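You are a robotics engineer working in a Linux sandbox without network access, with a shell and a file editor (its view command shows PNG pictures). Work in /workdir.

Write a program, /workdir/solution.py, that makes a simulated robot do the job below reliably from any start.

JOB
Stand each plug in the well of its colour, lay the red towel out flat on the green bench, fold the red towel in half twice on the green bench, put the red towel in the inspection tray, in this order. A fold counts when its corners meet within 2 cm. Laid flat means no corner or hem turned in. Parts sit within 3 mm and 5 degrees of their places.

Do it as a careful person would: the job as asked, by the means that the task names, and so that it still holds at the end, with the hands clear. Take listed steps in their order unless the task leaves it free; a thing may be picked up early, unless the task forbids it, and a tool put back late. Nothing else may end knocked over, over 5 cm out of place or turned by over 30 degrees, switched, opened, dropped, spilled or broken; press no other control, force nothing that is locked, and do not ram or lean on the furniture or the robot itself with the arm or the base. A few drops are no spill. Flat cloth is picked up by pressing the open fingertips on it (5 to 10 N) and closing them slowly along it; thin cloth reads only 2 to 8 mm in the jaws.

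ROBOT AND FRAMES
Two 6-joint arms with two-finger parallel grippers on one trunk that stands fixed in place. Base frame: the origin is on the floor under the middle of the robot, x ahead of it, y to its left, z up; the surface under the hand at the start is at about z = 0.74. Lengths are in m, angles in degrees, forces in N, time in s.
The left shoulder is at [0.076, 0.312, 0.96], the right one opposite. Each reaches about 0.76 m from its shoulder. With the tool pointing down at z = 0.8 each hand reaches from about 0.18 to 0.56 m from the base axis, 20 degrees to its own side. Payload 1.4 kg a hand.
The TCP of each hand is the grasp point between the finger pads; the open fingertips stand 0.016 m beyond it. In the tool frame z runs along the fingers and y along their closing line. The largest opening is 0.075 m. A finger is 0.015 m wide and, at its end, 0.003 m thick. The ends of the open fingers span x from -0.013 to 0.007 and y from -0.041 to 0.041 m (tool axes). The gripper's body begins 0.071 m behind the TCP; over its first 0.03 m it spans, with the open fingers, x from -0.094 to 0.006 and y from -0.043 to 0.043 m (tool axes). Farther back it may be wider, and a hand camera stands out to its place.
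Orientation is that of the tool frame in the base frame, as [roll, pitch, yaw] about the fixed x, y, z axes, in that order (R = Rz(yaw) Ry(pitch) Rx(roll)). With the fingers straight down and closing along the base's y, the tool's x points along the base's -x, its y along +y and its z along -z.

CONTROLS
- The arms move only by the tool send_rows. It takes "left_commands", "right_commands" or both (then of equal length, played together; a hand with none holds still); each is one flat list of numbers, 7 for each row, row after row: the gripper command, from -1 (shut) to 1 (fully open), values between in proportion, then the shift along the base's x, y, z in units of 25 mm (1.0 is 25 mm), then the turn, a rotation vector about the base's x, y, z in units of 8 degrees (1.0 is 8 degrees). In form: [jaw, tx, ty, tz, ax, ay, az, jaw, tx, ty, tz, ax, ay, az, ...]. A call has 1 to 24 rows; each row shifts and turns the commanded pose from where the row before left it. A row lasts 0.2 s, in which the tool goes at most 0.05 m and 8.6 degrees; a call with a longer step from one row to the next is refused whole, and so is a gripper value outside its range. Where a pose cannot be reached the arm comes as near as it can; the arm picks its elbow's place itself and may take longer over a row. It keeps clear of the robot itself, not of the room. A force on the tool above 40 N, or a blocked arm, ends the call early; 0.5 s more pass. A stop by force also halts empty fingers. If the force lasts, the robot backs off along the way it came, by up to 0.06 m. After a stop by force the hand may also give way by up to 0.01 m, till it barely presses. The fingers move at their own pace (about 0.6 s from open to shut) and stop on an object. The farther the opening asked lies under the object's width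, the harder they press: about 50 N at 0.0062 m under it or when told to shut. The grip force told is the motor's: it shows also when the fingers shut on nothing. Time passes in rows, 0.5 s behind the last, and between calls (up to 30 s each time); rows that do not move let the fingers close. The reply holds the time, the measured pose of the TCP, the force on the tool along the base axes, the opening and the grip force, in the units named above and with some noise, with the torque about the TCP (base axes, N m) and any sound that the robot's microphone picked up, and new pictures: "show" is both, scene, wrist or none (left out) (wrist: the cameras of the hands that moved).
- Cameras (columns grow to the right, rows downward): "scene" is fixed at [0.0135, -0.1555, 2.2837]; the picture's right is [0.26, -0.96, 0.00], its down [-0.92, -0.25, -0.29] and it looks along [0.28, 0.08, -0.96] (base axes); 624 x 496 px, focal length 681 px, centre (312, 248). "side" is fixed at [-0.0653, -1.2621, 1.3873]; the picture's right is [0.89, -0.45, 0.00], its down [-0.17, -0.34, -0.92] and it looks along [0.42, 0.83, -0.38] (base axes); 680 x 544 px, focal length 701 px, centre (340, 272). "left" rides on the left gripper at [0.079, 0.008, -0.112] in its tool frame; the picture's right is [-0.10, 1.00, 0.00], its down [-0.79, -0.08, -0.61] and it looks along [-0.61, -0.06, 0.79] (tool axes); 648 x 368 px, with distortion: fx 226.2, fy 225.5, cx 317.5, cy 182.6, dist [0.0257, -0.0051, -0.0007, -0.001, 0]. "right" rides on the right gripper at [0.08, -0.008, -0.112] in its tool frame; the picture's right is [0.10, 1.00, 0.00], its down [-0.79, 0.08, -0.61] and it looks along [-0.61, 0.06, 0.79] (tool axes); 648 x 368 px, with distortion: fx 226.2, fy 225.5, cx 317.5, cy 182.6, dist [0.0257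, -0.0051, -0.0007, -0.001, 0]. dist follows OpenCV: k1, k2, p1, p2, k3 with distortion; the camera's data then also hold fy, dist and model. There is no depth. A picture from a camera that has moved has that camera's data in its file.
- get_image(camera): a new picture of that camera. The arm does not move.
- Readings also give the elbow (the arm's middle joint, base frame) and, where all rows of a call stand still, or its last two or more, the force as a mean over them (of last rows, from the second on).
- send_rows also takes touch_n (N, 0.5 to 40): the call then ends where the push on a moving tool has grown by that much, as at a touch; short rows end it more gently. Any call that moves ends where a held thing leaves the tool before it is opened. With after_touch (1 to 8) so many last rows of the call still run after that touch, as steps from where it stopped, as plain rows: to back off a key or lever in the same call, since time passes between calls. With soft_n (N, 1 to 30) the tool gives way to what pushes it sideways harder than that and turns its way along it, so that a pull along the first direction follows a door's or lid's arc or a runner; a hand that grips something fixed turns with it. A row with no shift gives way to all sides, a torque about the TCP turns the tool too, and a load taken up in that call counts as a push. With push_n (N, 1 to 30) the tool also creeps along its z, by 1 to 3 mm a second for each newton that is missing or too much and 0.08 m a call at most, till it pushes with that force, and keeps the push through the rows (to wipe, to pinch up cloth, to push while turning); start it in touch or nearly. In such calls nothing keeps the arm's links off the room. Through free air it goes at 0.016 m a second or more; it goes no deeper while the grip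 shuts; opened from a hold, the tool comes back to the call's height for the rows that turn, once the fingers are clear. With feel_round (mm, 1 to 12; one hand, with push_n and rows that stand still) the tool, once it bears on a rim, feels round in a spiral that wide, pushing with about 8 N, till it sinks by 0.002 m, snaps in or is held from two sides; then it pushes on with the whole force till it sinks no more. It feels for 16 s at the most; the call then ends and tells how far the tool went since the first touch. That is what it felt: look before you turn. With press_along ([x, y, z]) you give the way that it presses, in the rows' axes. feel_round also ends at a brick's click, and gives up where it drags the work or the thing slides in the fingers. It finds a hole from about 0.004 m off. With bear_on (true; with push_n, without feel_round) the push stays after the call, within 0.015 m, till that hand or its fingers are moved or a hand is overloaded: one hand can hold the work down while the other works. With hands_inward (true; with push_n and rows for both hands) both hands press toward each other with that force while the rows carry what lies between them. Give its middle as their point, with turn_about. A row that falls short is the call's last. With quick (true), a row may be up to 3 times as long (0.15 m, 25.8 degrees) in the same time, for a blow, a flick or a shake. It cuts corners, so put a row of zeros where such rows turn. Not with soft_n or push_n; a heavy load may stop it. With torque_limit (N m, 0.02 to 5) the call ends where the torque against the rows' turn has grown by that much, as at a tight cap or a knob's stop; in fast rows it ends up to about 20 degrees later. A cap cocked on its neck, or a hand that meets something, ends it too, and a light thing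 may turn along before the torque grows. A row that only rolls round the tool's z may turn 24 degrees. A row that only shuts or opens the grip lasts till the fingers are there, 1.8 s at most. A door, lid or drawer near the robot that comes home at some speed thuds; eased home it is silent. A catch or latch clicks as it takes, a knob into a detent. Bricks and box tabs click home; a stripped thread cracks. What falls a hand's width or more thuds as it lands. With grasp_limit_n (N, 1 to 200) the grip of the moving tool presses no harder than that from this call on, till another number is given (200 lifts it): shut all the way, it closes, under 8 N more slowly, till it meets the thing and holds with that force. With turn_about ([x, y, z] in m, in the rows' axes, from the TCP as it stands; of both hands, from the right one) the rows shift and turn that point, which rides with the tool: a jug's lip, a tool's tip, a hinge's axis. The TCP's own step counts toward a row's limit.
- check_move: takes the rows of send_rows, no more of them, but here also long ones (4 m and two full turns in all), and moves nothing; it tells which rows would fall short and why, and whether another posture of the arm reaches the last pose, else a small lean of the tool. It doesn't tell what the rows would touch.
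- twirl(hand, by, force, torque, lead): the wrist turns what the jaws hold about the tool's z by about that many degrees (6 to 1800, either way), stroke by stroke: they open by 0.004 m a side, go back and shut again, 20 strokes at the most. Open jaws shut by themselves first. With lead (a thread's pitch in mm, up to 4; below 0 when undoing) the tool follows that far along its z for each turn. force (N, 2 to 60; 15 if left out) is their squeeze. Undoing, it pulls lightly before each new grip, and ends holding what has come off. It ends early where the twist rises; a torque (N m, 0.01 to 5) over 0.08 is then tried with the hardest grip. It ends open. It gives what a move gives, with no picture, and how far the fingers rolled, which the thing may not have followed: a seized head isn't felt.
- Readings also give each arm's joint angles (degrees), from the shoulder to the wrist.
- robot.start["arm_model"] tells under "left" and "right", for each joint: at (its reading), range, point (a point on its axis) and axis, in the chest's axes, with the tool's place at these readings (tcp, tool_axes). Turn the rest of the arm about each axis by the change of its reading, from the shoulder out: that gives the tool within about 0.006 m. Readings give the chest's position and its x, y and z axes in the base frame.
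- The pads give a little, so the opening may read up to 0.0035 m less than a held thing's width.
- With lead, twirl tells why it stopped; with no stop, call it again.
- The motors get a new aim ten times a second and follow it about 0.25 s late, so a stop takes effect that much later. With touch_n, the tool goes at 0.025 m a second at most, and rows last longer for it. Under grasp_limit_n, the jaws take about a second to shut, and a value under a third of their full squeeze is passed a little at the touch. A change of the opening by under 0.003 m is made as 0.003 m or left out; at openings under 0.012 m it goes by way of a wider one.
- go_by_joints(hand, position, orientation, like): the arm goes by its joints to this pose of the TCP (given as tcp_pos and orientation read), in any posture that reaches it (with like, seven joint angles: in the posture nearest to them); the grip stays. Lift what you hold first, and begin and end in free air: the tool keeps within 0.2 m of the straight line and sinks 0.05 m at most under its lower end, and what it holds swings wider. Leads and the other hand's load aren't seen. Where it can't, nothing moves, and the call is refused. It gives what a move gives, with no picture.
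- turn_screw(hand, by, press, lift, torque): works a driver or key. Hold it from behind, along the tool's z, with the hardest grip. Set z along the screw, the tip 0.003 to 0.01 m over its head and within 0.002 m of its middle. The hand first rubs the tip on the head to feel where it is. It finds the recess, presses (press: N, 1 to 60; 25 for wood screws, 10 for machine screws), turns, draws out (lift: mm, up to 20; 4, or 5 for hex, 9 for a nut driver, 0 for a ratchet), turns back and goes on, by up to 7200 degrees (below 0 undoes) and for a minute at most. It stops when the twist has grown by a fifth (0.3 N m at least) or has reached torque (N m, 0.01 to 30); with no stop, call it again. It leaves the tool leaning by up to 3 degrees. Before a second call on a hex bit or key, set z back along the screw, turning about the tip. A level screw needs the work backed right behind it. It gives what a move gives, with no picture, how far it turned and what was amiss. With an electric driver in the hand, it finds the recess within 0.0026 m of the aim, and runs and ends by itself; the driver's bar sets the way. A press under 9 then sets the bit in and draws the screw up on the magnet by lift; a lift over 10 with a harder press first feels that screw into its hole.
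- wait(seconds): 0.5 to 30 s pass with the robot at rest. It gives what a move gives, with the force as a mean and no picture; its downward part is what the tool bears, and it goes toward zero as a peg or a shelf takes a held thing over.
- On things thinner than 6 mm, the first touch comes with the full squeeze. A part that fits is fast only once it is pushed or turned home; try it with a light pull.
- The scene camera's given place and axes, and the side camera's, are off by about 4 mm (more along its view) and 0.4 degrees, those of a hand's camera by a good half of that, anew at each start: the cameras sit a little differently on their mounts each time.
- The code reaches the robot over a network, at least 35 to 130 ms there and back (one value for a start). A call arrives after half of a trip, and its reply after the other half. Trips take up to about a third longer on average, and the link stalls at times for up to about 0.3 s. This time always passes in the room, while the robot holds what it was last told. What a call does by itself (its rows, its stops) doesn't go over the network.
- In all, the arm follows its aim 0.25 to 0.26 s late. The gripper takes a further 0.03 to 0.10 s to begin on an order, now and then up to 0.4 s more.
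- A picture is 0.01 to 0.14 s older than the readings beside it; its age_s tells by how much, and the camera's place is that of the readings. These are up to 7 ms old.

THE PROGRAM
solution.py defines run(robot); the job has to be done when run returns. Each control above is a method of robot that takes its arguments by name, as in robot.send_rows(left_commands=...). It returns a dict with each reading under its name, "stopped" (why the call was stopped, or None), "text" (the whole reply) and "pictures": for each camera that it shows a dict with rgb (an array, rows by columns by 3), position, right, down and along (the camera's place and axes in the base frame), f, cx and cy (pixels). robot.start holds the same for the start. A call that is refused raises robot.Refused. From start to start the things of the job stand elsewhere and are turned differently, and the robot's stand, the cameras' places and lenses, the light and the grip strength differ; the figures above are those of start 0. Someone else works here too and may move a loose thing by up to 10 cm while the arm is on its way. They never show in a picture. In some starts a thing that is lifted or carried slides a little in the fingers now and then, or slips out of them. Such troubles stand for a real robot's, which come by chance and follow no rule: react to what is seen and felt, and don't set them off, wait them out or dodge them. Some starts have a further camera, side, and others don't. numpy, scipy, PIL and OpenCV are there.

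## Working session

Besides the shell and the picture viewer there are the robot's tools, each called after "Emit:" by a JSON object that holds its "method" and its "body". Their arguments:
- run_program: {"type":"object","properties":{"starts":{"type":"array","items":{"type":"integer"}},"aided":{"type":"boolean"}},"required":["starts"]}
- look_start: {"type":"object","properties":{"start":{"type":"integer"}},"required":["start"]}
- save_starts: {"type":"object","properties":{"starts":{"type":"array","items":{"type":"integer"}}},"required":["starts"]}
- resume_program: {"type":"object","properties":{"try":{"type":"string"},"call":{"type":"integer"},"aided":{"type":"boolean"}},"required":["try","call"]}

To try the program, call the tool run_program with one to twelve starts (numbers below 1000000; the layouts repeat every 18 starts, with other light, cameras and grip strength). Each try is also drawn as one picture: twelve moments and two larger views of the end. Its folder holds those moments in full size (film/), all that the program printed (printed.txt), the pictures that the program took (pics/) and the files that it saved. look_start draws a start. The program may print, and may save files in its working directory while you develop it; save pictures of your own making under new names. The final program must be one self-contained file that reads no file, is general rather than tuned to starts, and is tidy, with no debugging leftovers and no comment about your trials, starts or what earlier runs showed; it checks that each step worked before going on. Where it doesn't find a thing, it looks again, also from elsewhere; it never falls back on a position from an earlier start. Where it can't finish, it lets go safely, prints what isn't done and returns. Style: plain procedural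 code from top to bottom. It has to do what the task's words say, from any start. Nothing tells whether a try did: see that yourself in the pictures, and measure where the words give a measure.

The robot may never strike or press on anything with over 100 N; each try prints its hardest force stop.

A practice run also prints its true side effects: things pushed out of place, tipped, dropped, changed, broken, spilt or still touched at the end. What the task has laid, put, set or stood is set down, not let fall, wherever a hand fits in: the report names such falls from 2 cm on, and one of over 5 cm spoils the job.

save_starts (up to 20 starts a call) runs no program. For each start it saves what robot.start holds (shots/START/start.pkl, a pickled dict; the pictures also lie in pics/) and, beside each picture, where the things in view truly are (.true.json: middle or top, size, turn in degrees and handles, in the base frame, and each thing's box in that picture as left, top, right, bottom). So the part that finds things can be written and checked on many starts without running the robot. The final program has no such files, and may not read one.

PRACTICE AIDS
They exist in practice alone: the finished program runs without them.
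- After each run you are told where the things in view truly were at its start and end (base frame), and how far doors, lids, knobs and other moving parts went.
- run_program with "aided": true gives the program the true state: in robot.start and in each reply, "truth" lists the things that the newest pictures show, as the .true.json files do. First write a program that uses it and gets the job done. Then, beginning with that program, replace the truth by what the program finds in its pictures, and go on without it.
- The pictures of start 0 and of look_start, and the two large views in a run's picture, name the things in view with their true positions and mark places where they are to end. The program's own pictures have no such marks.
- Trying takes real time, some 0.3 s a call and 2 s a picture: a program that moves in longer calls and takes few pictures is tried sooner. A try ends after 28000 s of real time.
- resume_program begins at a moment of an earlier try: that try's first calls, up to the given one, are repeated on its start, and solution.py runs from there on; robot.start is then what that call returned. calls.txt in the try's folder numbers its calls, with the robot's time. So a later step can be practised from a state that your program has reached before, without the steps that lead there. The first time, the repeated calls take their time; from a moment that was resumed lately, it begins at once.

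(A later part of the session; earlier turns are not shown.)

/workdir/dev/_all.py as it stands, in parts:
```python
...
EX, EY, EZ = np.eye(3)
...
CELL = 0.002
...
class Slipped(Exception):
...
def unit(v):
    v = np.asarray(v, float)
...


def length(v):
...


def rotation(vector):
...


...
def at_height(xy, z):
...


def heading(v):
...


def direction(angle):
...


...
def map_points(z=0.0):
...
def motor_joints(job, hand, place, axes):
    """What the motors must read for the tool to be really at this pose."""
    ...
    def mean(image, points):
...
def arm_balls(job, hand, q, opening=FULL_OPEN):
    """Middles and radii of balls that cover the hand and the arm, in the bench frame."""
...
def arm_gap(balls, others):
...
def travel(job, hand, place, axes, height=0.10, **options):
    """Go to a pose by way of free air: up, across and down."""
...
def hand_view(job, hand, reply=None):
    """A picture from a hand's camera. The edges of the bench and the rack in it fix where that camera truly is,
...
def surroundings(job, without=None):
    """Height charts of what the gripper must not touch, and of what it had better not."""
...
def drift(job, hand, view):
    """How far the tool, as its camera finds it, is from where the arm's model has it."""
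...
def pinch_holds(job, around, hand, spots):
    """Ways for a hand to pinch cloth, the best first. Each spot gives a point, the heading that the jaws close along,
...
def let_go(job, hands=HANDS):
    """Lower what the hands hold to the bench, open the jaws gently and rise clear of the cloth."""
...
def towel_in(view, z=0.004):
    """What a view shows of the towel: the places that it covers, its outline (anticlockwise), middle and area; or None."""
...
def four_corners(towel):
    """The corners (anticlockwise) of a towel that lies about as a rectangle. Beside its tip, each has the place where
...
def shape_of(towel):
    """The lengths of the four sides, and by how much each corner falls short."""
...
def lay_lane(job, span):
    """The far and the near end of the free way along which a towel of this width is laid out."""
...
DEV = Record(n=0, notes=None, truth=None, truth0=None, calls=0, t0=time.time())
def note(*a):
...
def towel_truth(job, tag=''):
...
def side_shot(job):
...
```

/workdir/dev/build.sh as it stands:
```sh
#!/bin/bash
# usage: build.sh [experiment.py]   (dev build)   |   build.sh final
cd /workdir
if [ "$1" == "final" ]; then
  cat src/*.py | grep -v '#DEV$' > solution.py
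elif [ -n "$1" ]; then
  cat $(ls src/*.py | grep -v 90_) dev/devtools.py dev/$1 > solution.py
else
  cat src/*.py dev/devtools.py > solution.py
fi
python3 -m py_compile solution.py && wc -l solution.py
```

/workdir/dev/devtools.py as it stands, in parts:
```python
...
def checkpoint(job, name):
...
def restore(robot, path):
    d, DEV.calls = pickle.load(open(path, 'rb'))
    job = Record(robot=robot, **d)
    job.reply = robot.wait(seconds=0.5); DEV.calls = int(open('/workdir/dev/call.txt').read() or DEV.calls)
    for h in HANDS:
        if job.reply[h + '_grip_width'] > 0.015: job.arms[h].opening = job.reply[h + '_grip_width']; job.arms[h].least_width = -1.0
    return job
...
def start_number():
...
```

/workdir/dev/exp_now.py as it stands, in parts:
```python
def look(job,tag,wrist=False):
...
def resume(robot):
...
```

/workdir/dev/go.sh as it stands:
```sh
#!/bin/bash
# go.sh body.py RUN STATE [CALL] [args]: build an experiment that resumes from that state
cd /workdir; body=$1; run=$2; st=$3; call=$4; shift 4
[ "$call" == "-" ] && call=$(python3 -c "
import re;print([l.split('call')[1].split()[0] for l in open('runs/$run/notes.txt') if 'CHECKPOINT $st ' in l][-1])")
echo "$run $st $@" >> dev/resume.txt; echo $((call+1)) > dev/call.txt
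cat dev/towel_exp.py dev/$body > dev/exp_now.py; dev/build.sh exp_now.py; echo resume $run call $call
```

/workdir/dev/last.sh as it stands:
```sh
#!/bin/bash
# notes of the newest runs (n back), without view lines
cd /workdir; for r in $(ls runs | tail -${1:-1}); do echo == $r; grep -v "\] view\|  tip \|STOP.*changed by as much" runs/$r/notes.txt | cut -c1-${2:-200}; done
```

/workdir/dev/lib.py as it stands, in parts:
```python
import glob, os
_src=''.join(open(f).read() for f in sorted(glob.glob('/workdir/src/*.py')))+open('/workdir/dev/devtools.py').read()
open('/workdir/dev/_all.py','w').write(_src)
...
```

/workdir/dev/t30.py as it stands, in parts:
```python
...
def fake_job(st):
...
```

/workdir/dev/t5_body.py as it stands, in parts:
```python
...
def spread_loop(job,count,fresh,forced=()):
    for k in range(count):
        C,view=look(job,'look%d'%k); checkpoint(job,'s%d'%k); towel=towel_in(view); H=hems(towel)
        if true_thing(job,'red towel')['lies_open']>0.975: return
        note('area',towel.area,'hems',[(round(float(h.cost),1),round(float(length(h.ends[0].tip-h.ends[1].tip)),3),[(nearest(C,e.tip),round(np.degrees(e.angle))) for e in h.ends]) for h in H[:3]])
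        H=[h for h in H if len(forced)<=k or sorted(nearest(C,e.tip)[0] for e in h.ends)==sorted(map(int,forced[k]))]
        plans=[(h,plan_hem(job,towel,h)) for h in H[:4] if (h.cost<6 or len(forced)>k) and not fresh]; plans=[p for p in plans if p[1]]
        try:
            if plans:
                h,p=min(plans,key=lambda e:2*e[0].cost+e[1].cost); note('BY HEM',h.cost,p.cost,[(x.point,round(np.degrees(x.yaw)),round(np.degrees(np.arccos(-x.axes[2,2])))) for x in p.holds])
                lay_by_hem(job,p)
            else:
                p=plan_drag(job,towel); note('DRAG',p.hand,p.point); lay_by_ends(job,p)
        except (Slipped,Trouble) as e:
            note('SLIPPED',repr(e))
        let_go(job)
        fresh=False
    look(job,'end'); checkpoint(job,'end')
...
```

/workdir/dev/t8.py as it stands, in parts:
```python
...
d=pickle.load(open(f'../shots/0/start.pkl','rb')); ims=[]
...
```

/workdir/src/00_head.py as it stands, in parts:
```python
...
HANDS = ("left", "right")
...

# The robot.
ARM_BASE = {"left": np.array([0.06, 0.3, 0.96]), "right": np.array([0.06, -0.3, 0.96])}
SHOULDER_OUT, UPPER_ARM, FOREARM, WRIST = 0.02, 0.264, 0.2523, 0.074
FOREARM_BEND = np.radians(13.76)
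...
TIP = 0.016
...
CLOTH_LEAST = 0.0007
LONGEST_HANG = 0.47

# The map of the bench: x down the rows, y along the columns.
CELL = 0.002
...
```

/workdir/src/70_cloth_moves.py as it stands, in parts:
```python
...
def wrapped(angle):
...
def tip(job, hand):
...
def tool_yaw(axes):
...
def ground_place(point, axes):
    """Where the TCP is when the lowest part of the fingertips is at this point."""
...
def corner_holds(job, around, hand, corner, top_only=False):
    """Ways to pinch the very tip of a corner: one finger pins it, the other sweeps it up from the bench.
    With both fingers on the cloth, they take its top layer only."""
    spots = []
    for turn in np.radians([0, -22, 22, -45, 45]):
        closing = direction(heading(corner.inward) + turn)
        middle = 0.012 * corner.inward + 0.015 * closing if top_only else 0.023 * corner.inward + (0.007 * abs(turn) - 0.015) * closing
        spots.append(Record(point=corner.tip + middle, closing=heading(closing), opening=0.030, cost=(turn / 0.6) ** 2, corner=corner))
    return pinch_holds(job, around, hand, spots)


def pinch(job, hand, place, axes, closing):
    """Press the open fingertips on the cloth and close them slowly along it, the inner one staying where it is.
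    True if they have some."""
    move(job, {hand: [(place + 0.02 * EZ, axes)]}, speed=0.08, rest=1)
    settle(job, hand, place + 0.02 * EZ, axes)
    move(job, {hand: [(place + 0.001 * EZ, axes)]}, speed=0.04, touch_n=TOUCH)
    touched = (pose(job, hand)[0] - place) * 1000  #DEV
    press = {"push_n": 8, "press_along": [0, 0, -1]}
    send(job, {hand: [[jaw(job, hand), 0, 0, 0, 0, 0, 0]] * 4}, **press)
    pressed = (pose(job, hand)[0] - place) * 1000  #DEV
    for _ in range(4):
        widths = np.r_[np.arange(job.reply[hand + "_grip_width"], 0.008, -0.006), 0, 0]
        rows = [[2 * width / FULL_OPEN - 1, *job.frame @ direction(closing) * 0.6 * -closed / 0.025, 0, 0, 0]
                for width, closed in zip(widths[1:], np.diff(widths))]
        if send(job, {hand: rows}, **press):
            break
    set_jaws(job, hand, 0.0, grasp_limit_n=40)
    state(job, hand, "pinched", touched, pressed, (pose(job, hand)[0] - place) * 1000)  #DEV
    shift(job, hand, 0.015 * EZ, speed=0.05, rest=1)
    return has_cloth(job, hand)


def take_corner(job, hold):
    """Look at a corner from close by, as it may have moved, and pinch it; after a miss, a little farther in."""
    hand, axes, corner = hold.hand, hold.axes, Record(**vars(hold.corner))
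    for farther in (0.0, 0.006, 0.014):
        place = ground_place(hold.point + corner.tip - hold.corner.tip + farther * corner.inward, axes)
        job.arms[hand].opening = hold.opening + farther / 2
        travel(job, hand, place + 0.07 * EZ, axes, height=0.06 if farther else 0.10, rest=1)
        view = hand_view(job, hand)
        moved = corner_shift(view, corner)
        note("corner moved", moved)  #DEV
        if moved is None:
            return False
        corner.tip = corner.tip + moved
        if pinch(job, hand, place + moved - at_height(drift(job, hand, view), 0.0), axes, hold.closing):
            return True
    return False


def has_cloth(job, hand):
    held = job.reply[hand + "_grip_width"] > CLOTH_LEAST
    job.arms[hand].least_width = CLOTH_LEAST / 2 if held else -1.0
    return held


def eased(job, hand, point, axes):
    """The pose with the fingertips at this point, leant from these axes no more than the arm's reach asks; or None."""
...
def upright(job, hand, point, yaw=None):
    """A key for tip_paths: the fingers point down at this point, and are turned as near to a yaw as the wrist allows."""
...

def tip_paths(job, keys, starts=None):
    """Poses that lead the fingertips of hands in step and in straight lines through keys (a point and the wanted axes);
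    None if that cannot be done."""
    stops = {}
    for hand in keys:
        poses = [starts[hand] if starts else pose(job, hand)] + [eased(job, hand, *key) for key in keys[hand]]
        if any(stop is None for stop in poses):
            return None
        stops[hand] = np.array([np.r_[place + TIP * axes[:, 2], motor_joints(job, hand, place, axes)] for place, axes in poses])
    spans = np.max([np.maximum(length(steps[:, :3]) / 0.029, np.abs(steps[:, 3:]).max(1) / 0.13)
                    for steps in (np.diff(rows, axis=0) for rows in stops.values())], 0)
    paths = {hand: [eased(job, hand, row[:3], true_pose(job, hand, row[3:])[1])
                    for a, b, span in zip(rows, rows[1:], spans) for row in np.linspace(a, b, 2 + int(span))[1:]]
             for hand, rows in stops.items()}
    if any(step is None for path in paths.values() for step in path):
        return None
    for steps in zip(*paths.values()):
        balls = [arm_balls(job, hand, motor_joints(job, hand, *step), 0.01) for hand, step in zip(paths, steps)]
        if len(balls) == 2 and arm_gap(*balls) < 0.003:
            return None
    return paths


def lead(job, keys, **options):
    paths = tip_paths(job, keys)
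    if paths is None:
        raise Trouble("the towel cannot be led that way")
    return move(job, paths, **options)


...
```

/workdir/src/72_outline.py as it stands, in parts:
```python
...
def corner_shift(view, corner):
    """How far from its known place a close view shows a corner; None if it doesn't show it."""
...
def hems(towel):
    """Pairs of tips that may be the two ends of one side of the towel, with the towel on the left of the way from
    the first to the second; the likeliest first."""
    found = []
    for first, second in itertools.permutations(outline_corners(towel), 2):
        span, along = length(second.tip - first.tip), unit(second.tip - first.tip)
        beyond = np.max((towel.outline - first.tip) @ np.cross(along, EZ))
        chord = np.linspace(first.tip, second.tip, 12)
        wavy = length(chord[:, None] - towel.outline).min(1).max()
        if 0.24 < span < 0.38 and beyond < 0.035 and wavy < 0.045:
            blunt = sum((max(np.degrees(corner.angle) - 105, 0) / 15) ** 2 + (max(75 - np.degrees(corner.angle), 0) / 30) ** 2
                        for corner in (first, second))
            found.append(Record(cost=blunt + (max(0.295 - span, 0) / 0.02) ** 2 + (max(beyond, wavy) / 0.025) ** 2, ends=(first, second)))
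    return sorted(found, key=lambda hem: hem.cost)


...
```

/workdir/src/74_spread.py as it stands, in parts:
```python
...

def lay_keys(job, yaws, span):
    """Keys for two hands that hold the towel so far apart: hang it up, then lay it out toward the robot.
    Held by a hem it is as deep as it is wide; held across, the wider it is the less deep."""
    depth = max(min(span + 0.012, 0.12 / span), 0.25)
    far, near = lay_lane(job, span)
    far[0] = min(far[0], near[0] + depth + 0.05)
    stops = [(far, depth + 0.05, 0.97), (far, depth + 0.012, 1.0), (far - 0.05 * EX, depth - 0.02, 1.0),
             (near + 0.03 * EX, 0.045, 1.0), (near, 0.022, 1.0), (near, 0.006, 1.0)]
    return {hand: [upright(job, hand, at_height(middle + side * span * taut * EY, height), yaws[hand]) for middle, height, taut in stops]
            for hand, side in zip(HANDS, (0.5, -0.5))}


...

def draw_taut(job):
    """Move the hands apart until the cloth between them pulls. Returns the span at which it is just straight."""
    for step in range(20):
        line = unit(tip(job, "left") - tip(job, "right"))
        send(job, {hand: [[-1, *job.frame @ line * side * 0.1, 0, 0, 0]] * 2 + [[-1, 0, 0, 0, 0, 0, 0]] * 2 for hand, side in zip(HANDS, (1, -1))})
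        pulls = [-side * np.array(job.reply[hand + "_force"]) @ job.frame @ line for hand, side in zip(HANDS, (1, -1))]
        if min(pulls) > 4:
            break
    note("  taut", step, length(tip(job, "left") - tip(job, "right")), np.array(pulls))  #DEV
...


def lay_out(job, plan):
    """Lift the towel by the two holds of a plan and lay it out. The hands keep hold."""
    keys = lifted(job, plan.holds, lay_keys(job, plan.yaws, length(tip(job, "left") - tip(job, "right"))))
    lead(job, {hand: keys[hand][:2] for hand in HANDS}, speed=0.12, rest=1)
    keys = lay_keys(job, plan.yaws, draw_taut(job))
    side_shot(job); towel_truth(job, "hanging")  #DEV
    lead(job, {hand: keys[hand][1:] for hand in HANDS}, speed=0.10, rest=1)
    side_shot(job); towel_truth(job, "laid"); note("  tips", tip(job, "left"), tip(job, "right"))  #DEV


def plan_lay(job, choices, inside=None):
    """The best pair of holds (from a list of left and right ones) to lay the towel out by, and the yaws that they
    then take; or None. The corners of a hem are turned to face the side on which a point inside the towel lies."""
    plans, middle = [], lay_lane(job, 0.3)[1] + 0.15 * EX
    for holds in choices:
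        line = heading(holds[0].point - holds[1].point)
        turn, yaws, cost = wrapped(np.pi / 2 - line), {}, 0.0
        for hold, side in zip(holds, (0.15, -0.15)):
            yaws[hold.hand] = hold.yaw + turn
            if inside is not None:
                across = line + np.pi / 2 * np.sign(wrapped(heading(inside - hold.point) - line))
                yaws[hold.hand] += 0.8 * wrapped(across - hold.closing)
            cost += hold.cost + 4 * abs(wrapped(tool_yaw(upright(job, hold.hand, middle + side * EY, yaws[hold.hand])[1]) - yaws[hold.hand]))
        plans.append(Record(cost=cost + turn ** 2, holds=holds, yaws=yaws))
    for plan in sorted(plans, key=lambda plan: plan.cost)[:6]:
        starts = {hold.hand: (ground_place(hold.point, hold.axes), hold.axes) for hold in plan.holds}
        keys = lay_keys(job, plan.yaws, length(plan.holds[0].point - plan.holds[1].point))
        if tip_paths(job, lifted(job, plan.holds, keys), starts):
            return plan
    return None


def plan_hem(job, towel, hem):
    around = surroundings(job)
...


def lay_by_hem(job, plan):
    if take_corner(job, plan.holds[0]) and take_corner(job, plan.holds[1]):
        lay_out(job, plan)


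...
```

```bash
cd /workdir; cat > src/76_fold.py <<'E'


# ---------------------------------------------------------------- folding the towel

def fold_keys(job, hold, start, goal, yaw):
    """Keys that carry a pinched corner over to its goal: the cloth peels off and is laid down again without a pull."""
    run = at_height(goal - start, 0.0)
    stops = ((0.5, 0.44 * length(run)), (0.88, 0.045), (1.0, 0.022), (1.0, 0.010))
    return [(at_height(start + 0.1 * run, 0.045), hold.axes)] + [
        upright(job, hold.hand, at_height(start + share * run, height), yaw) for share, height in stops]


def plan_fold(job, corners, sides):
    """The best way to fold one of these sides (each from its corner to the next) onto the opposite one, or None."""
    around, plans = surroundings(job), []
    for (side, cost), hands in itertools.product(sides.items(), (HANDS, HANDS[::-1])):
        ends, targets = [corners[side], corners[(side + 1) % 4]], [corners[side - 1], corners[(side + 2) % 4]]
        goals = {hand: target.meeting + FOLD_INSET * target.inward for hand, target in zip(hands, targets)}
        across = heading(targets[0].meeting - ends[0].meeting)
        choices = [corner_holds(job, around, hand, end) for hand, end in zip(hands, ends)]
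        for holds, twists in itertools.product(itertools.product(*choices), itertools.product((0.8, 0.0), repeat=2)):
            yaws = {hold.hand: hold.yaw + twist * wrapped(across - hold.closing) for hold, twist in zip(holds, twists)}
            plans.append(Record(holds=holds, goals=goals, yaws=yaws, cost=cost + holds[0].cost + holds[1].cost + sum(
                abs(wrapped(across - hold.closing - tool_yaw(upright(job, hold.hand, goals[hold.hand], yaws[hold.hand])[1]) + hold.yaw))
                for hold in holds)))
    for plan in sorted(plans, key=lambda plan: plan.cost)[:300]:
        starts = {hold.hand: (ground_place(hold.point, hold.axes), hold.axes) for hold in plan.holds}
        if tip_paths(job, {hold.hand: fold_keys(job, hold, hold.point, plan.goals[hold.hand], plan.yaws[hold.hand])
                           for hold in plan.holds}, starts):
            return plan
    return None


def fold(job, plan):
    if all(take_corner(job, hold, 0.015) for hold in plan.holds):
        keys = {hold.hand: fold_keys(job, hold, tip(job, hold.hand), plan.goals[hold.hand], plan.yaws[hold.hand]) for hold in plan.holds}
        lead(job, {hand: keys[hand][:2] for hand in keys}, speed=0.08); side_shot(job)  #DEV
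        keys = {hand: keys[hand][2:] for hand in keys}  #DEV
        lead(job, keys, speed=0.08, rest=1)
        side_shot(job); towel_truth(job, "over"); note("  tips", tip(job, "left"), tip(job, "right"), plan.goals)  #DEV
E
python3 - <<'E'
s=open('/workdir/src/70_cloth_moves.py').read()
s=s.replace('''def take_corner(job, hold):
    """Look at a corner from close by, as it may have moved, and pinch it; after a miss, a little farther in."""''','''def take_corner(job, hold, leeway=0.04):
    """Look at a corner from close by, as it may have moved (by the leeway at most), and pinch it; after a miss,
    a little farther in."""''')
s=s.replace("        if moved is None:\n            return False\n        corner.tip","        if moved is None or length(moved) > leeway + 2 * farther:\n            return False\n        corner.tip")
s=s.replace('''        if any(stop is None for stop in poses):
            return None
        stops[hand] = np.array([np.r_[place + TIP * axes[:, 2], motor_joints(job, hand, place, axes)] for place, axes in poses])
''','''        if any(stop is None for stop in poses):
            return None
        stops[hand] = np.array([np.r_[place + TIP * axes[:, 2], motor_joints(job, hand, place, axes)] for place, axes in poses])
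    if arms_meet(job, {hand: rows[1:, 3:] for hand, rows in stops.items()}):
        return None
''')
a=s.index('    for steps in zip(*paths.values()):\n        balls'); b=s.index('def lead(')
s=s[:a]+'''    return None if arms_meet(job, {hand: [motor_joints(job, hand, *step) for step in paths[hand]] for hand in paths}) else paths


'''+s[b:]
s=s.replace('def tip_paths(','''def arms_meet(job, joints):
    """Whether two arms with shut jaws come too close while they go in step through these joint angles."""
    return len(joints) == 2 and any(arm_gap(*(arm_balls(job, hand, q, 0.01) for hand, q in zip(joints, qs))) < 0.003
                                    for qs in zip(*joints.values()))


def tip_paths(''')
open('/workdir/src/70_cloth_moves.py','w').write(s)
s=open('/workdir/src/00_head.py').read()
s=s.replace('LONGEST_HANG = 0.47\n','LONGEST_HANG = 0.47\nFOLD_INSET = 0.016\n').replace('\n\n# The robot.','\nTOWEL_SIDE = 0.352\n\n# The robot.')
open('/workdir/src/00_head.py','w').write(s)
E
cat > dev/t37.py <<'E'
from t30 import *
import time,sys
def rect(lo,hi):
    P=[(hi[0],lo[1]),(hi[0],hi[1]),(lo[0],hi[1]),(lo[0],lo[1])]; I=[(-1,1),(-1,-1),(1,-1),(1,1)]
    return [Record(meeting=np.r_[p,0.],tip=np.r_[p,0.]+0.004*unit(np.r_[i,0.]),inward=unit(np.r_[i,0.])) for p,i in zip(P,I)]
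def show(job,p):
    if not p: return None
    out=[round(float(p.cost),1)]
    for h in p.holds:
        K=fold_keys(job,h,h.point,p.goals[h.hand],p.yaws[h.hand]); E=eased(job,h.hand,*K[-1])
        out.append('%s (%.2f,%.2f) yaw %d lean %d -> yaw %d lean %d'%(h.hand[0],*h.point[:2],np.degrees(h.yaw),np.degrees(np.arccos(min(1,-h.axes[2,2]))),np.degrees(tool_yaw(E[1])),np.degrees(np.arccos(min(1,-E[1][2,2])))))
    return out
if __name__=='__main__':
  for st in map(int,sys.argv[1:]):
    job=fake_job(st); far,near=lay_lane(job,0.332); L=0.352; lo=np.array([near[0]-0.012,near[1]-L/2])
    t=time.time(); print(st,lo,'F1',show(job,plan_fold(job,rect(lo,lo+L),{0:0})),round(time.time()-t))
    for side in (1,3):
        t=time.time(); print('    F2',side,show(job,plan_fold(job,rect(lo,lo+[L/2,L]),{side:0})),round(time.time()-t))
E
cd dev; python3 t37.py 0 3 4 6 7 9 14 17 2>&1 | cut -c1-200
```

```text
0 [-0.327 -0.126] F1 [4.6, 'r (0.02,-0.12) yaw 45 lean 24 -> yaw 81 lean 0', 'l (0.02,0.22) yaw -45 lean 24 -> yaw -81 lean 0'] 0
    F2 1 [12.7, 'l (-0.16,0.21) yaw -270 lean 0 -> yaw 54 lean 11', 'r (-0.32,0.21) yaw 90 lean 24 -> yaw 90 lean 0'] 1
    F2 3 [11.8, 'r (-0.32,-0.11) yaw -67 lean 0 -> yaw -38 lean 4', 'l (-0.16,-0.11) yaw 67 lean 29 -> yaw 67 lean 0'] 1
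3 [-0.327 -0.126] F1 [7.3, 'r (0.01,-0.12) yaw 22 lean 24 -> yaw 76 lean 0', 'l (0.01,0.22) yaw -22 lean 24 -> yaw -76 lean 0'] 0
    F2 1 [11.8, 'l (-0.16,0.21) yaw -270 lean 0 -> yaw 55 lean 11', 'r (-0.32,0.21) yaw 90 lean 24 -> yaw 90 lean 0'] 1
    F2 3 [11.0, 'r (-0.32,-0.11) yaw -67 lean 0 -> yaw -38 lean 4', 'l (-0.16,-0.11) yaw 67 lean 29 -> yaw 67 lean 0'] 1
4 [-0.327  0.009] F1 [9.3, 'r (0.02,0.02) yaw 45 lean 36 -> yaw 81 lean 0', 'l (0.02,0.35) yaw -45 lean 36 -> yaw -81 lean 0'] 0
    F2 1 None 2
    F2 3 None 2
6 [-0.292 -0.1  ] F1 [6.7, 'r (0.05,-0.09) yaw 22 lean 11 -> yaw 76 lean 4', 'l (0.05,0.24) yaw -22 lean 24 -> yaw -76 lean 4'] 0
    F2 1 None 1
    F2 3 None 1
7 [-0.327 -0.126] F1 [9.8, 'r (0.02,-0.12) yaw 45 lean 46 -> yaw 81 lean 0', 'l (0.01,0.22) yaw -22 lean 24 -> yaw -76 lean 0'] 0
    F2 1 [18.4, 'l (-0.16,0.21) yaw -247 lean 0 -> yaw 70 lean 0', 'r (-0.32,0.21) yaw 90 lean 46 -> yaw -270 lean 0'] 1
    F2 3 [3.1, 'r (-0.32,-0.11) yaw 113 lean 0 -> yaw -256 lean 44', 'l (-0.16,-0.12) yaw 45 lean 0 -> yaw 45 lean 0'] 1
9 [-0.327 -0.126] F1 [7.2, 'r (0.02,-0.12) yaw 45 lean 36 -> yaw 81 lean 0', 'l (0.01,0.22) yaw -22 lean 24 -> yaw -76 lean 0'] 0
    F2 1 None 1
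    F2 3 [7.4, 'r (-0.32,-0.11) yaw -67 lean 0 -> yaw -41 lean 15', 'l (-0.16,-0.11) yaw 67 lean 29 -> yaw 67 lean 0'] 3
14 [-0.327 -0.126] F1 [6.2, 'r (0.02,-0.12) yaw 45 lean 36 -> yaw 81 lean 0', 'l (0.02,0.21) yaw -247 lean 14 -> yaw -265 lean 4'] 0
    F2 1 None 0
    F2 3 None 4
17 [-0.327 -0.049] F1 [12.5, 'r (0.01,-0.04) yaw 0 lean 36 -> yaw 72 lean 0', 'l (0.01,0.29) yaw 0 lean 36 -> yaw -72 lean 0'] 0
    F2 1 None 2
    F2 3 None 2
```

```bash
cd /workdir; python3 - <<'E'
s=open('/workdir/dev/devtools.py').read()
s=s.replace("DEV.calls = int(open('/workdir/dev/call.txt').read() or DEV.calls)","DEV.calls = int(open('/workdir/dev/call%d.txt' % start_number()).read())")
open('/workdir/dev/devtools.py','w').write(s)
s=open('/workdir/dev/go.sh').read()
s=s.replace('> dev/call.txt','> dev/call${run##*start}.txt')
open('/workdir/dev/go.sh','w').write(s)
E
cat > dev/t7_body.py <<'E'
def report(job,tag,wrist=True):
    C,view=look(job,tag,wrist); T=towel_in(view); s,g=shape_of(T)
    note('SHAPE',tag,round(T.area/TOWEL_SIDE**2,3),s*1000,g*1000,'meet',np.array([c.meeting[:2] for c in four_corners(T)]).ravel(),'pair gaps',np.array([length(a-b) for a,b in itertools.combinations(C,2)])*1000)
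    checkpoint(job,tag); return T
def fold1(job,T):
    K=four_corners(T); sides={k:-3*float(unit(K[k].meeting-K[k-1].meeting)[0]) for k in range(4)}
    p=plan_fold(job,K,sides); note('FOLD',p.cost,[(h.hand,h.point,round(np.degrees(h.yaw))) for h in p.holds]); fold(job,p); let_go(job)
def edge_of(K,k):
    a,b=K[k].meeting,K[(k+1)%4].meeting
    return Record(tip=(a+b)/2,inward=unit(np.cross(EZ,b-a)))
def fold2_one(job,T,way,over=0.0,hand=None):
    K=four_corners(T); k=max(range(4),key=lambda k:edge_of(K,k).inward[1]*way); e,t=edge_of(K,k),edge_of(K,(k+2)%4)
    around=surroundings(job); spot=Record(point=e.tip+0.010*e.inward,closing=heading(e.inward),opening=0.036,cost=0,corner=e)
    holds=sorted((h for hd in ([hand] if hand else HANDS) for h in pinch_holds(job,around,hd,[spot])),key=lambda h:h.cost)
    goal=t.tip+0.016*t.inward
    for h in holds:
        if tip_paths(job,{h.hand:fold_keys(job,h,h.point,goal,h.yaw)},{h.hand:(ground_place(h.point,h.axes),h.axes)}): break
    note('FOLD2',h.hand,h.point,np.degrees(h.yaw),goal)
    if take_corner(job,h):
        keys=fold_keys(job,h,tip(job,h.hand),goal,h.yaw)
        if over: keys[2:4]=[upright(job,h.hand,at_height(goal-d*t.inward,z),h.yaw) for d,z in ((0,0.09),(over,0.06),(over,0.035),(0,0.025))]
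        for key in keys: lead(job,{h.hand:[key]},speed=0.08); side_shot(job)
        towel_truth(job,'over')
    let_go(job)
def run(robot):
    job,args=resume(robot)
    T=report(job,'begin',False)
    for a in args:
        if a=='f1': fold1(job,T); T=report(job,'f1')
        if a.startswith('one'): _,way,over=a.split(','); fold2_one(job,T,int(way),float(over)); T=report(job,'f2')
E
dev/go.sh t7_body.py 021_start14 s1 - f1 one,1,0
```

```text
2100 solution.py
resume 021_start14 call 366
```

Emit:
{"method": "resume_program", "body": {"try": "021_start14", "call": 366, "aided": true}}

```text
start 14: the program ran to its end; ended at 719 s after 79 calls; force stops 0; side effects: none; picture: runs/023_start14/film.png
truly, at the start (base frame, m): white setting plug middle [0.573, 0.45, 0.768], turned -61.0 degrees; yellow setting plug middle [0.393, 0.391, 0.768], turned 35.0 degrees; orange setting plug middle [0.748, 0.447, 0.768], turned -49.0 degrees; green setting plug middle [0.485, 0.511, 0.768], turned 53.0 degrees; blue setting plug middle [0.414, 0.507, 0.768], turned -133.0 degrees; black setting plug middle [0.387, 0.579, 0.768], turned -151.0 degrees; red towel middle [0.317, 0.253, 0.76], its own corners [[0.342, 0.247, 0.741], [0.431, 0.2, 0.761], [0.242, 0.265, 0.741], [0.265, 0.336, 0.741]], 23% lying open; green bench top [0.548, 0.17, 0.74], turned -90.0 degrees; inspection tray top [0.447, -0.12, 0.744], turned -90.0 degrees; inspection tray middle [0.408, -0.12, 0.752], turned -90.0 degrees
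truly, at the end (base frame, m): white setting plug middle [0.294, -0.018, 0.776], turned 73.0 degrees; yellow setting plug middle [0.294, -0.058, 0.776], turned -40.0 degrees; orange setting plug middle [0.294, -0.098, 0.776], turned -149.0 degrees; green setting plug middle [0.294, -0.138, 0.776], turned 130.0 degrees; blue setting plug middle [0.294, -0.178, 0.776], turned 165.0 degrees; black setting plug middle [0.294, -0.218, 0.776], turned 105.0 degrees; red towel middle [0.27, 0.317, 0.747], its own corners [[0.283, 0.371, 0.743], [0.223, 0.377, 0.744], [0.178, 0.367, 0.735], [0.252, 0.34, 0.766]], 23% lying open; green bench top [0.548, 0.17, 0.74], turned -90.0 degrees; inspection tray top [0.447, -0.12, 0.744], turned -90.0 degrees; inspection tray middle [0.408, -0.12, 0.752], turned -90.0 degrees
```

```bash
cd /workdir; dev/last.sh 1 260; python3 dev/tw.py 1 side,scene,left,right 6 250 -24
```

```text
== 023_start14
[368] TOWEL begin [ 0.013 -0.106  0.002 -0.012  0.248  0.001 -0.362  0.206 -0.004 -0.327 -0.123  0.019] open 0.98 top 0.019 sides [0.341 0.355 0.353 0.332]
[369] SHAPE begin 0.967 [346.329 341.264 351.381 350.865] [ 3.189  5.276  7.844 15.868] meet [ 0.014 -0.101 -0.012  0.244 -0.351  0.214 -0.335 -0.137] pair gaps [354.883 487.858 340.849 352.546 487.022 331.655]
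[369] CHECKPOINT begin call 369 clock 609.9
[369] FOLD 2.2694 [('right', array([ 0.004, -0.096,  0.   ]), 50), ('left', array([-0.022,  0.23 ,  0.   ]), -62)]
[372] corner moved [ 0.003 -0.004  0.   ]
[380] pinched right [ 0.004 -0.084  0.016] F [-3.0, -1.9, 5.2] w 0.0017 35.5  [0.606 1.029 5.404] [ 5.5    5.233 -0.518] [ 0.409 19.805 -0.745]
[384] corner moved [0.005 0.007 0.   ]
[392] pinched left [-0.029  0.236  0.017] F [0.6, -0.3, 7.5] w 0.0 12.4  [-0.911 -0.192  2.866] [-1.216  0.515  0.259] [-11.606  -3.96    0.691]
[396] corner moved [-0.001 -0.002  0.   ]
[404] pinched left [-0.03   0.228  0.017] F [-1.1, 0.1, 8.5] w 0.0023 36.4  [ 0.705 -0.417  5.104] [0.2   0.098 0.418] [-7.893 -4.525  0.558]
[409] TOWEL over [-0.323 -0.121  0.019 -0.338  0.203  0.003 -0.373  0.205 -0.006 -0.318 -0.131  0.012] open 0.46 top 0.019 sides [0.013 0.325 0.036 0.341]
[409]   tips [-0.34   0.201  0.01 ] [-0.322 -0.12   0.012] {'right': array([-0.325, -0.125,  0.   ]), 'left': array([-0.339,  0.204,  0.   ])}
[415] TOWEL f1 [-0.316 -0.117  0.029 -0.327  0.21   0.005 -0.373  0.204 -0.005 -0.317 -0.13   0.012] open 0.46 top 0.029 sides [0.021 0.328 0.047 0.339]
[418] SHAPE f1 0.431 [378.706 146.957 317.741 172.116] [  9.615  19.506 -23.866  13.644] meet [-0.167 -0.117 -0.22   0.258 -0.347  0.185 -0.338 -0.133] pair gaps [328.064 327.79   21.424  47.455 340.219 339.088]
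[418] CHECKPOINT f1 call 418 clock 685.4
[418] FOLD2 left [-0.253 -0.115  0.   ] 5.1987 [-0.276  0.208  0.   ]
[421] corner moved [-0.001 -0.001  0.   ]
[427] pinched left [-0.271 -0.102  0.02 ] F [0.1, -0.2, 7.6] w 0.0026 36.9  [-0.785  0.3    2.295] [-1.558  0.192  1.812] [-9.546 15.266  1.866]
[438] TOWEL over [-0.265  0.2    0.003 -0.325  0.207  0.004 -0.37   0.197 -0.005 -0.291  0.172  0.023] open 0.23 top 0.04 sides [0.043 0.06  0.047 0.087]
[442] TOWEL f2 [-0.265  0.201  0.003 -0.325  0.207  0.004 -0.37   0.197 -0.005 -0.296  0.17   0.026] open 0.23 top 0.034 sides [0.05  0.06  0.047 0.085]
[445] SHAPE f2 0.213 [171.706 143.638 172.911 167.863] [3.495 8.633 3.28  7.979] meet [-0.18   0.076 -0.206  0.245 -0.347  0.221 -0.346  0.048] pair gaps [ 60.308 105.38   49.508  46.968  51.904  84.652]
[445] CHECKPOINT f2 call 445 clock 718.5
20
```

View /workdir/dev/a.png

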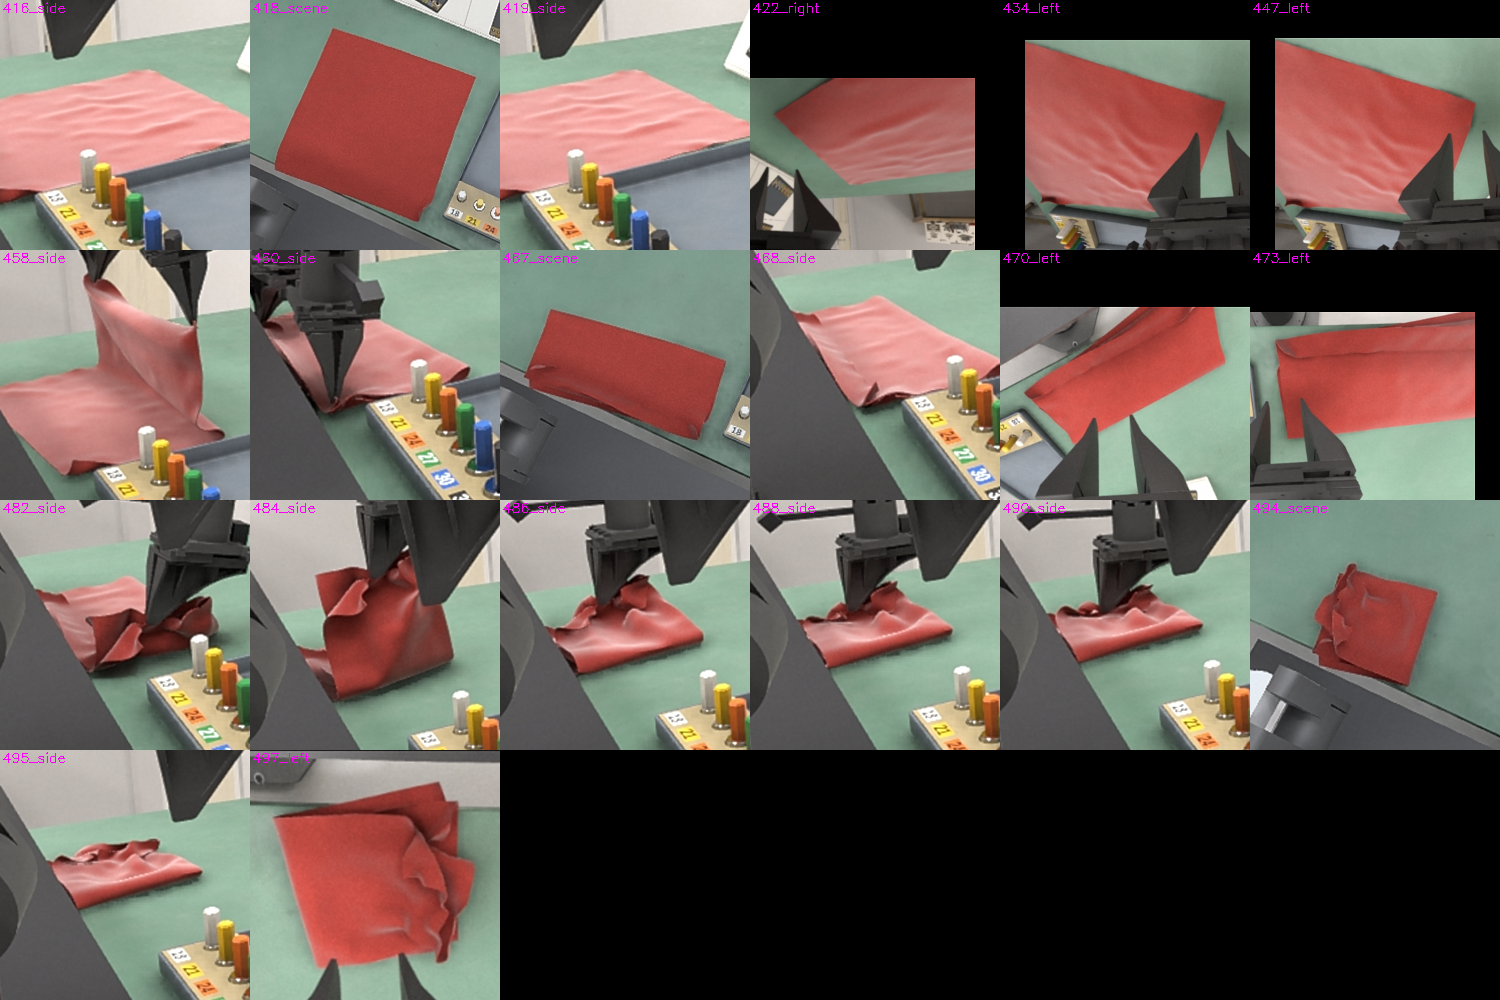

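```bash
cd /workdir; cp src/76_fold.py old/76_fold_corners.py; python3 - <<'E'
s=open('/workdir/src/74_spread.py').read()
a=s.index('def lay_keys'); b=s.index('def draw_taut')
s=s[:a]+'''def lay_stops(job, plan, span):
    """The way of the middle between two hands that hang the towel up and lay it out toward the robot.
    Held by a hem it is as deep as it is wide; held across, the wider it is the less deep."""
    depth = plan.depth or min(TOWEL_SIDE - 0.008, 0.12 / span)
    far, near = lay_lane(job, span)
    near[0] += 0.04 * (depth < 0.2)
    far[0] = min(far[0], near[0] + max(depth + 0.06, 0.32))
    down = max(near[0] + 0.03, far[0] - 0.06 - 1.2 * depth)
    return np.array([[x, near[1], z] for x, z in ((far[0], depth + 0.04), (far[0], depth + 0.008), (far[0] - 0.05, depth - 0.022),
                                                 (down, 0.045), (near[0], 0.022), (near[0], 0.006))])


def hang_keys(job, plan):
    """Keys that lift the towel from two holds and bring it to the start of its way, stretched all along."""
    left, right = (hold.point for hold in plan.holds)
    span, line = length((left - right)[:2]), heading(left - right)
    turn, start, end = wrapped(np.pi / 2 - line), (left + right) / 2, lay_stops(job, plan, span)[0]
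    keys = {}
    for hold, side in zip(plan.holds, (0.5, -0.5)):
        keys[hold.hand] = [(at_height(hold.point, 0.04), hold.axes)]
        for share in np.linspace(0, 1, 2 + int(abs(turn) / 0.25)):
            middle = at_height(start + share * (end - start), np.interp(share, [0, 0.5], [0.12 if plan.depth is None else end[2], end[2]]))
            keys[hold.hand].append(upright(job, hold.hand, middle + side * span * direction(line + share * turn),
                                           plan.yaws[hold.hand] - (1 - share) * turn))
    return keys


def lay_keys(job, plan, span):
    return {hand: [upright(job, hand, middle + side * span * EY, plan.yaws[hand]) for middle in lay_stops(job, plan, span)[1:]]
            for hand, side in zip(HANDS, (0.5, -0.5))}


'''+s[b:]
a=s.index('def lay_out'); b=s.index('def plan_hem')
s=s[:a]+'''def lay_out(job, plan):
    """Lift the towel by the two holds of a plan and lay it out. The hands keep hold."""
    lead(job, hang_keys(job, plan), speed=0.12, rest=1)
    keys = lay_keys(job, plan, draw_taut(job))
    side_shot(job); towel_truth(job, "hanging")  #DEV
    lead(job, keys, speed=0.10, rest=1)
    side_shot(job); towel_truth(job, "laid"); note("  tips", tip(job, "left"), tip(job, "right"))  #DEV


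def plan_lay(job, choices, inside=None, depth=None):
    """The best pair of holds (from a list of left and right ones) to lay the towel out by, and the yaws that they
    then take; or None. The corners of a hem are turned to face the side on which a point inside the towel lies."""
    plans, middle = [], lay_lane(job, 0.3)[1] + 0.15 * EX
    for holds in choices:
        line, span = heading(holds[0].point - holds[1].point), length(holds[0].point - holds[1].point)
        turn, yaws, cost = wrapped(np.pi / 2 - line), {}, 0.0
        for hold, side in zip(holds, (0.5, -0.5)):
            yaws[hold.hand] = hold.yaw + turn
            if inside is not None:
                across = line + np.pi / 2 * np.sign(wrapped(heading(inside - hold.point) - line))
                yaws[hold.hand] += 0.8 * wrapped(across - hold.closing)
            possible = tool_yaw(upright(job, hold.hand, middle + side * span * EY, yaws[hold.hand])[1])
            cost += hold.cost + 4 * abs(wrapped(possible - yaws[hold.hand]))
        plans.append(Record(cost=cost + turn ** 2, holds=holds, yaws=yaws, span=span, depth=depth))
    for plan in sorted(plans, key=lambda plan: plan.cost)[:12]:
        starts = {hold.hand: (ground_place(hold.point, hold.axes), hold.axes) for hold in plan.holds}
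        hang, lay = hang_keys(job, plan), lay_keys(job, plan, plan.span)
        if tip_paths(job, {hand: hang[hand] + lay[hand] for hand in HANDS}, starts):
            return plan
    return None


'''+s[b:]
s=s.replace('''def lay_by_hem(job, plan):
    if take_corner(job, plan.holds[0]) and take_corner(job, plan.holds[1]):
        lay_out(job, plan)
''','''def take_and_lay(job, plan, leeway=0.04):
    if all(take_corner(job, hold, leeway) for hold in plan.holds):
        lay_out(job, plan)
''')
open('/workdir/src/74_spread.py','w').write(s)

s=open('/workdir/src/70_cloth_moves.py').read()
s=s.replace('''        spots.append(Record(point=corner.tip + middle, closing=heading(closing), opening=0.030, cost=(turn / 0.6) ** 2, corner=corner))
''','''        spots.append(Record(point=corner.tip + middle, closing=heading(closing), opening=0.030, cost=(turn / 0.6) ** 2, corner=corner,
                            creep=0.6 * closing, dip=0.0 if top_only else 0.04))
''')
s=s.replace('def pinch(job, hand, place, axes, closing):','def pinch(job, hand, place, axes, creep):').replace('''along it, the inner one staying where it is.
    True if they have some.''','''along it; the hand creeps with them
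    by so much for each unit that they close. True if they have some.''').replace('direction(closing) * 0.6 * -closed','creep * -closed')
a=s.index('def take_corner'); b=s.index('def has_cloth')
s=s[:a]+'''def take_corner(job, hold, leeway=0.04):
    """Look at the place of a hold from close by, as it may have moved (by the leeway at most), and pinch it; after
    a miss, a little farther in. The hand dips so that its outer finger keeps to the bench."""
    hand, corner, offset = hold.hand, Record(**vars(hold.corner)), hold.point - hold.corner.tip
    axes = rotation(np.cross(direction(hold.closing), EZ) * hold.dip) @ hold.axes
    for attempt, farther in enumerate((0.0, 0.003, 0.008, 0.015)):
        place = ground_place(corner.tip + offset + farther * corner.inward, axes)
        job.arms[hand].opening = hold.opening + farther / 2
        travel(job, hand, place + 0.07 * EZ, axes, height=0.06 if attempt else 0.10, rest=1)
        view = hand_view(job, hand)
        moved = corner_shift(view, corner)
        note("corner moved", moved)  #DEV
        if moved is None or length(moved) > leeway + 0.01 * (attempt > 0):
            return False
        corner.tip = corner.tip + moved
        if pinch(job, hand, place + moved - at_height(drift(job, hand, view), 0.0), axes, hold.creep):
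            hold.point = corner.tip + offset + farther * corner.inward
            return True
    return False


'''+s[b:]
open('/workdir/src/70_cloth_moves.py','w').write(s)
s=open('/workdir/dev/t5_body.py').read()
s=s.replace('lay_by_hem(job,p)','take_and_lay(job,p)').replace("key=lambda e:2*e[0].cost+e[1].cost)","key=lambda e:2*e[0].cost+0.3*e[1].cost)")
open('/workdir/dev/t5_body.py','w').write(s)
s=open('/workdir/src/72_outline.py').read()
s=s.replace('''            found.append(Record(cost=blunt + (max(0.295 - span, 0) / 0.02) ** 2 + (max(beyond, wavy) / 0.025) ** 2, ends=(first, second)))''',
'''            short = (max(TOWEL_SIDE - 0.015 - span, 0) / 0.03) ** 2
            found.append(Record(cost=blunt + short + (max(beyond, wavy) / 0.025) ** 2 + 1.5 * (1 - along[1]), ends=(first, second)))''')
s=s.replace("the first to the second; the likeliest first.","the first to the second; the likeliest first. The far one is best: it trailed when the towel was laid out.")
open('/workdir/src/72_outline.py','w').write(s)
E
cat > src/76_fold.py <<'E'


# ---------------------------------------------------------------- folding the towel

def side_middles(towel):
    corners = four_corners(towel)
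    return [Record(tip=(a.meeting + b.meeting) / 2, inward=unit(np.cross(EZ, b.meeting - a.meeting)), span=length(b.meeting - a.meeting))
            for a, b in zip(corners, corners[1:] + corners[:1])]


def pleat_holds(job, around, hand, side):
    """Ways to pinch a pleat at the middle of a side, closing along it."""
    return pinch_holds(job, around, hand, [Record(point=side.tip + 0.010 * side.inward, closing=heading(side.inward) + np.pi / 2,
                                                  opening=0.032, cost=0.0, corner=side, creep=np.zeros(3), dip=0.0)])


def edge_holds(job, around, hand, side):
    """Ways to sweep up all layers at the middle of a side."""
    return pinch_holds(job, around, hand, [Record(point=side.tip + 0.009 * side.inward, closing=heading(side.inward),
                                                  opening=0.038, cost=0.0, corner=side, creep=0.6 * side.inward, dip=0.04)])


def plan_fold(job, towel, holds_of):
    """Plan to lift the towel at the middles of two long sides that face each other, so that it hangs in half."""
    around, sides = surroundings(job), side_middles(towel)
    pairs = [(sides[i], sides[i - 2]) for i in range(4) if sides[i].span > 0.8 * TOWEL_SIDE]
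    return plan_lay(job, [holds for pair in pairs for holds in itertools.product(
        *(holds_of(job, around, hand, side) for hand, side in zip(HANDS, pair)))], depth=TOWEL_SIDE / 2)
E
cat > dev/t37.py <<'E'
from t30 import *
import time,sys
def fake_towel(lo,hi):
    P=map_points().reshape(-1,3); P=P[np.all((P[:,:2]>lo)&(P[:,:2]<hi),1)]; O=P[~np.all((P[:,:2]>lo+0.002)&(P[:,:2]<hi-0.002),1)]
    return Record(points=P,outline=O,middle=P.mean(0),area=len(P)*CELL**2)
def show(job,p):
    if not p: return None
    out=[round(float(p.cost),1)]; K=lay_keys(job,p,p.span)
    for h in p.holds:
        E=[eased(job,h.hand,*k) for k in K[h.hand]]
        out.append('%s (%.2f,%.2f) yaw %d lean %d -> yaw %d leans %s'%(h.hand[0],*h.point[:2],np.degrees(wrapped(h.yaw)),np.degrees(np.arccos(min(1,-h.axes[2,2]))),np.degrees(wrapped(tool_yaw(E[-1][1]))),[int(np.degrees(np.arccos(min(1,-e[1][2,2])))) for e in E[::2]]))
    return out
if __name__=='__main__':
  for st in map(int,sys.argv[1:]):
    job=fake_job(st); far,near=lay_lane(job,0.332); L=0.352; lo=np.array([near[0]-0.012,near[1]-L/2]); T=fake_towel(lo,lo+L)
    print(st,lo,'HEM',show(job,plan_hem(job,T,hems(T)[0])))
    print('    F1',show(job,plan_fold(job,T,pleat_holds)))
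    lo[0]+=0.04; print('    F2',show(job,plan_fold(job,fake_towel(lo,lo+[L/2,L]),edge_holds)))
E
cd dev; python3 t37.py 0 3 4 6 7 9 14 17 2>&1 | cut -c1-200
```

```text
0 [-0.327 -0.126] HEM [4.3, 'l (0.02,0.22) yaw -45 lean 24 -> yaw -81 leans [48, 0, 0]', 'r (0.02,-0.12) yaw 45 lean 24 -> yaw 81 leans [52, 0, 0]']
    F1 [0.7, 'l (-0.15,0.22) yaw -90 lean 0 -> yaw -90 leans [24, 0, 0]', 'r (-0.15,-0.12) yaw 90 lean 0 -> yaw 90 leans [28, 0, 0]']
    F2 None
3 [-0.327 -0.126] HEM [6.9, 'l (0.01,0.22) yaw -23 lean 24 -> yaw -76 leans [44, 0, 0]', 'r (0.01,-0.12) yaw 23 lean 24 -> yaw 76 leans [48, 0, 0]']
    F1 [0.7, 'l (-0.15,0.22) yaw -90 lean 0 -> yaw -90 leans [24, 0, 0]', 'r (-0.15,-0.12) yaw 90 lean 0 -> yaw 90 leans [27, 0, 0]']
    F2 None
4 [-0.327  0.009] HEM [9.0, 'l (0.02,0.35) yaw -45 lean 36 -> yaw -81 leans [55, 0, 0]', 'r (0.02,0.02) yaw 45 lean 36 -> yaw 81 leans [55, 0, 0]']
    F1 [0.7, 'l (-0.15,0.35) yaw -90 lean 0 -> yaw -90 leans [32, 0, 0]', 'r (-0.15,0.02) yaw 90 lean 0 -> yaw 90 leans [32, 0, 0]']
    F2 None
6 [-0.292 -0.1  ] HEM [6.3, 'l (0.05,0.25) yaw -22 lean 24 -> yaw -76 leans [44, 0, 4]', 'r (0.05,-0.09) yaw 22 lean 11 -> yaw 76 leans [44, 0, 4]']
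    F1 [0.7, 'l (-0.12,0.24) yaw -89 lean 0 -> yaw -89 leans [19, 0, 0]', 'r (-0.12,-0.09) yaw 90 lean 0 -> yaw 90 leans [19, 0, 0]']
    F2 None
7 [-0.327 -0.126] HEM [9.4, 'l (0.01,0.22) yaw -23 lean 24 -> yaw -76 leans [52, 0, 0]', 'r (0.02,-0.12) yaw 45 lean 46 -> yaw 80 leans [68, 0, 0]']
    F1 [1.3, 'l (-0.15,0.22) yaw 90 lean 0 -> yaw 90 leans [32, 0, 0]', 'r (-0.15,-0.12) yaw 90 lean 11 -> yaw 90 leans [48, 0, 0]']
    F2 None
9 [-0.327 -0.126] HEM [6.8, 'l (0.01,0.22) yaw -23 lean 24 -> yaw -76 leans [55, 0, 0]', 'r (0.02,-0.12) yaw 45 lean 36 -> yaw 80 leans [59, 0, 0]']
    F1 [0.7, 'l (-0.15,0.22) yaw -90 lean 0 -> yaw -90 leans [32, 0, 0]', 'r (-0.15,-0.12) yaw 90 lean 0 -> yaw 90 leans [40, 0, 0]']
    F2 None
14 [-0.327 -0.126] HEM [6.0, 'l (0.02,0.21) yaw 112 lean 14 -> yaw 94 leans [44, 0, 4]', 'r (0.02,-0.12) yaw 45 lean 36 -> yaw 81 leans [68, 0, 0]']
    F1 [1.2, 'l (-0.15,0.22) yaw 90 lean 0 -> yaw 90 leans [24, 0, 0]', 'r (-0.15,-0.12) yaw 90 lean 11 -> yaw 90 leans [44, 0, 0]']
    F2 None
17 [-0.327 -0.049] HEM [11.8, 'l (0.01,0.29) yaw 0 lean 36 -> yaw -71 leans [64, 0, 0]', 'r (0.01,-0.04) yaw 0 lean 36 -> yaw 72 leans [64, 0, 0]']
    F1 [0.7, 'l (-0.15,0.29) yaw -90 lean 0 -> yaw -90 leans [44, 0, 0]', 'r (-0.15,-0.04) yaw 90 lean 0 -> yaw 90 leans [44, 0, 0]']
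    F2 None
```

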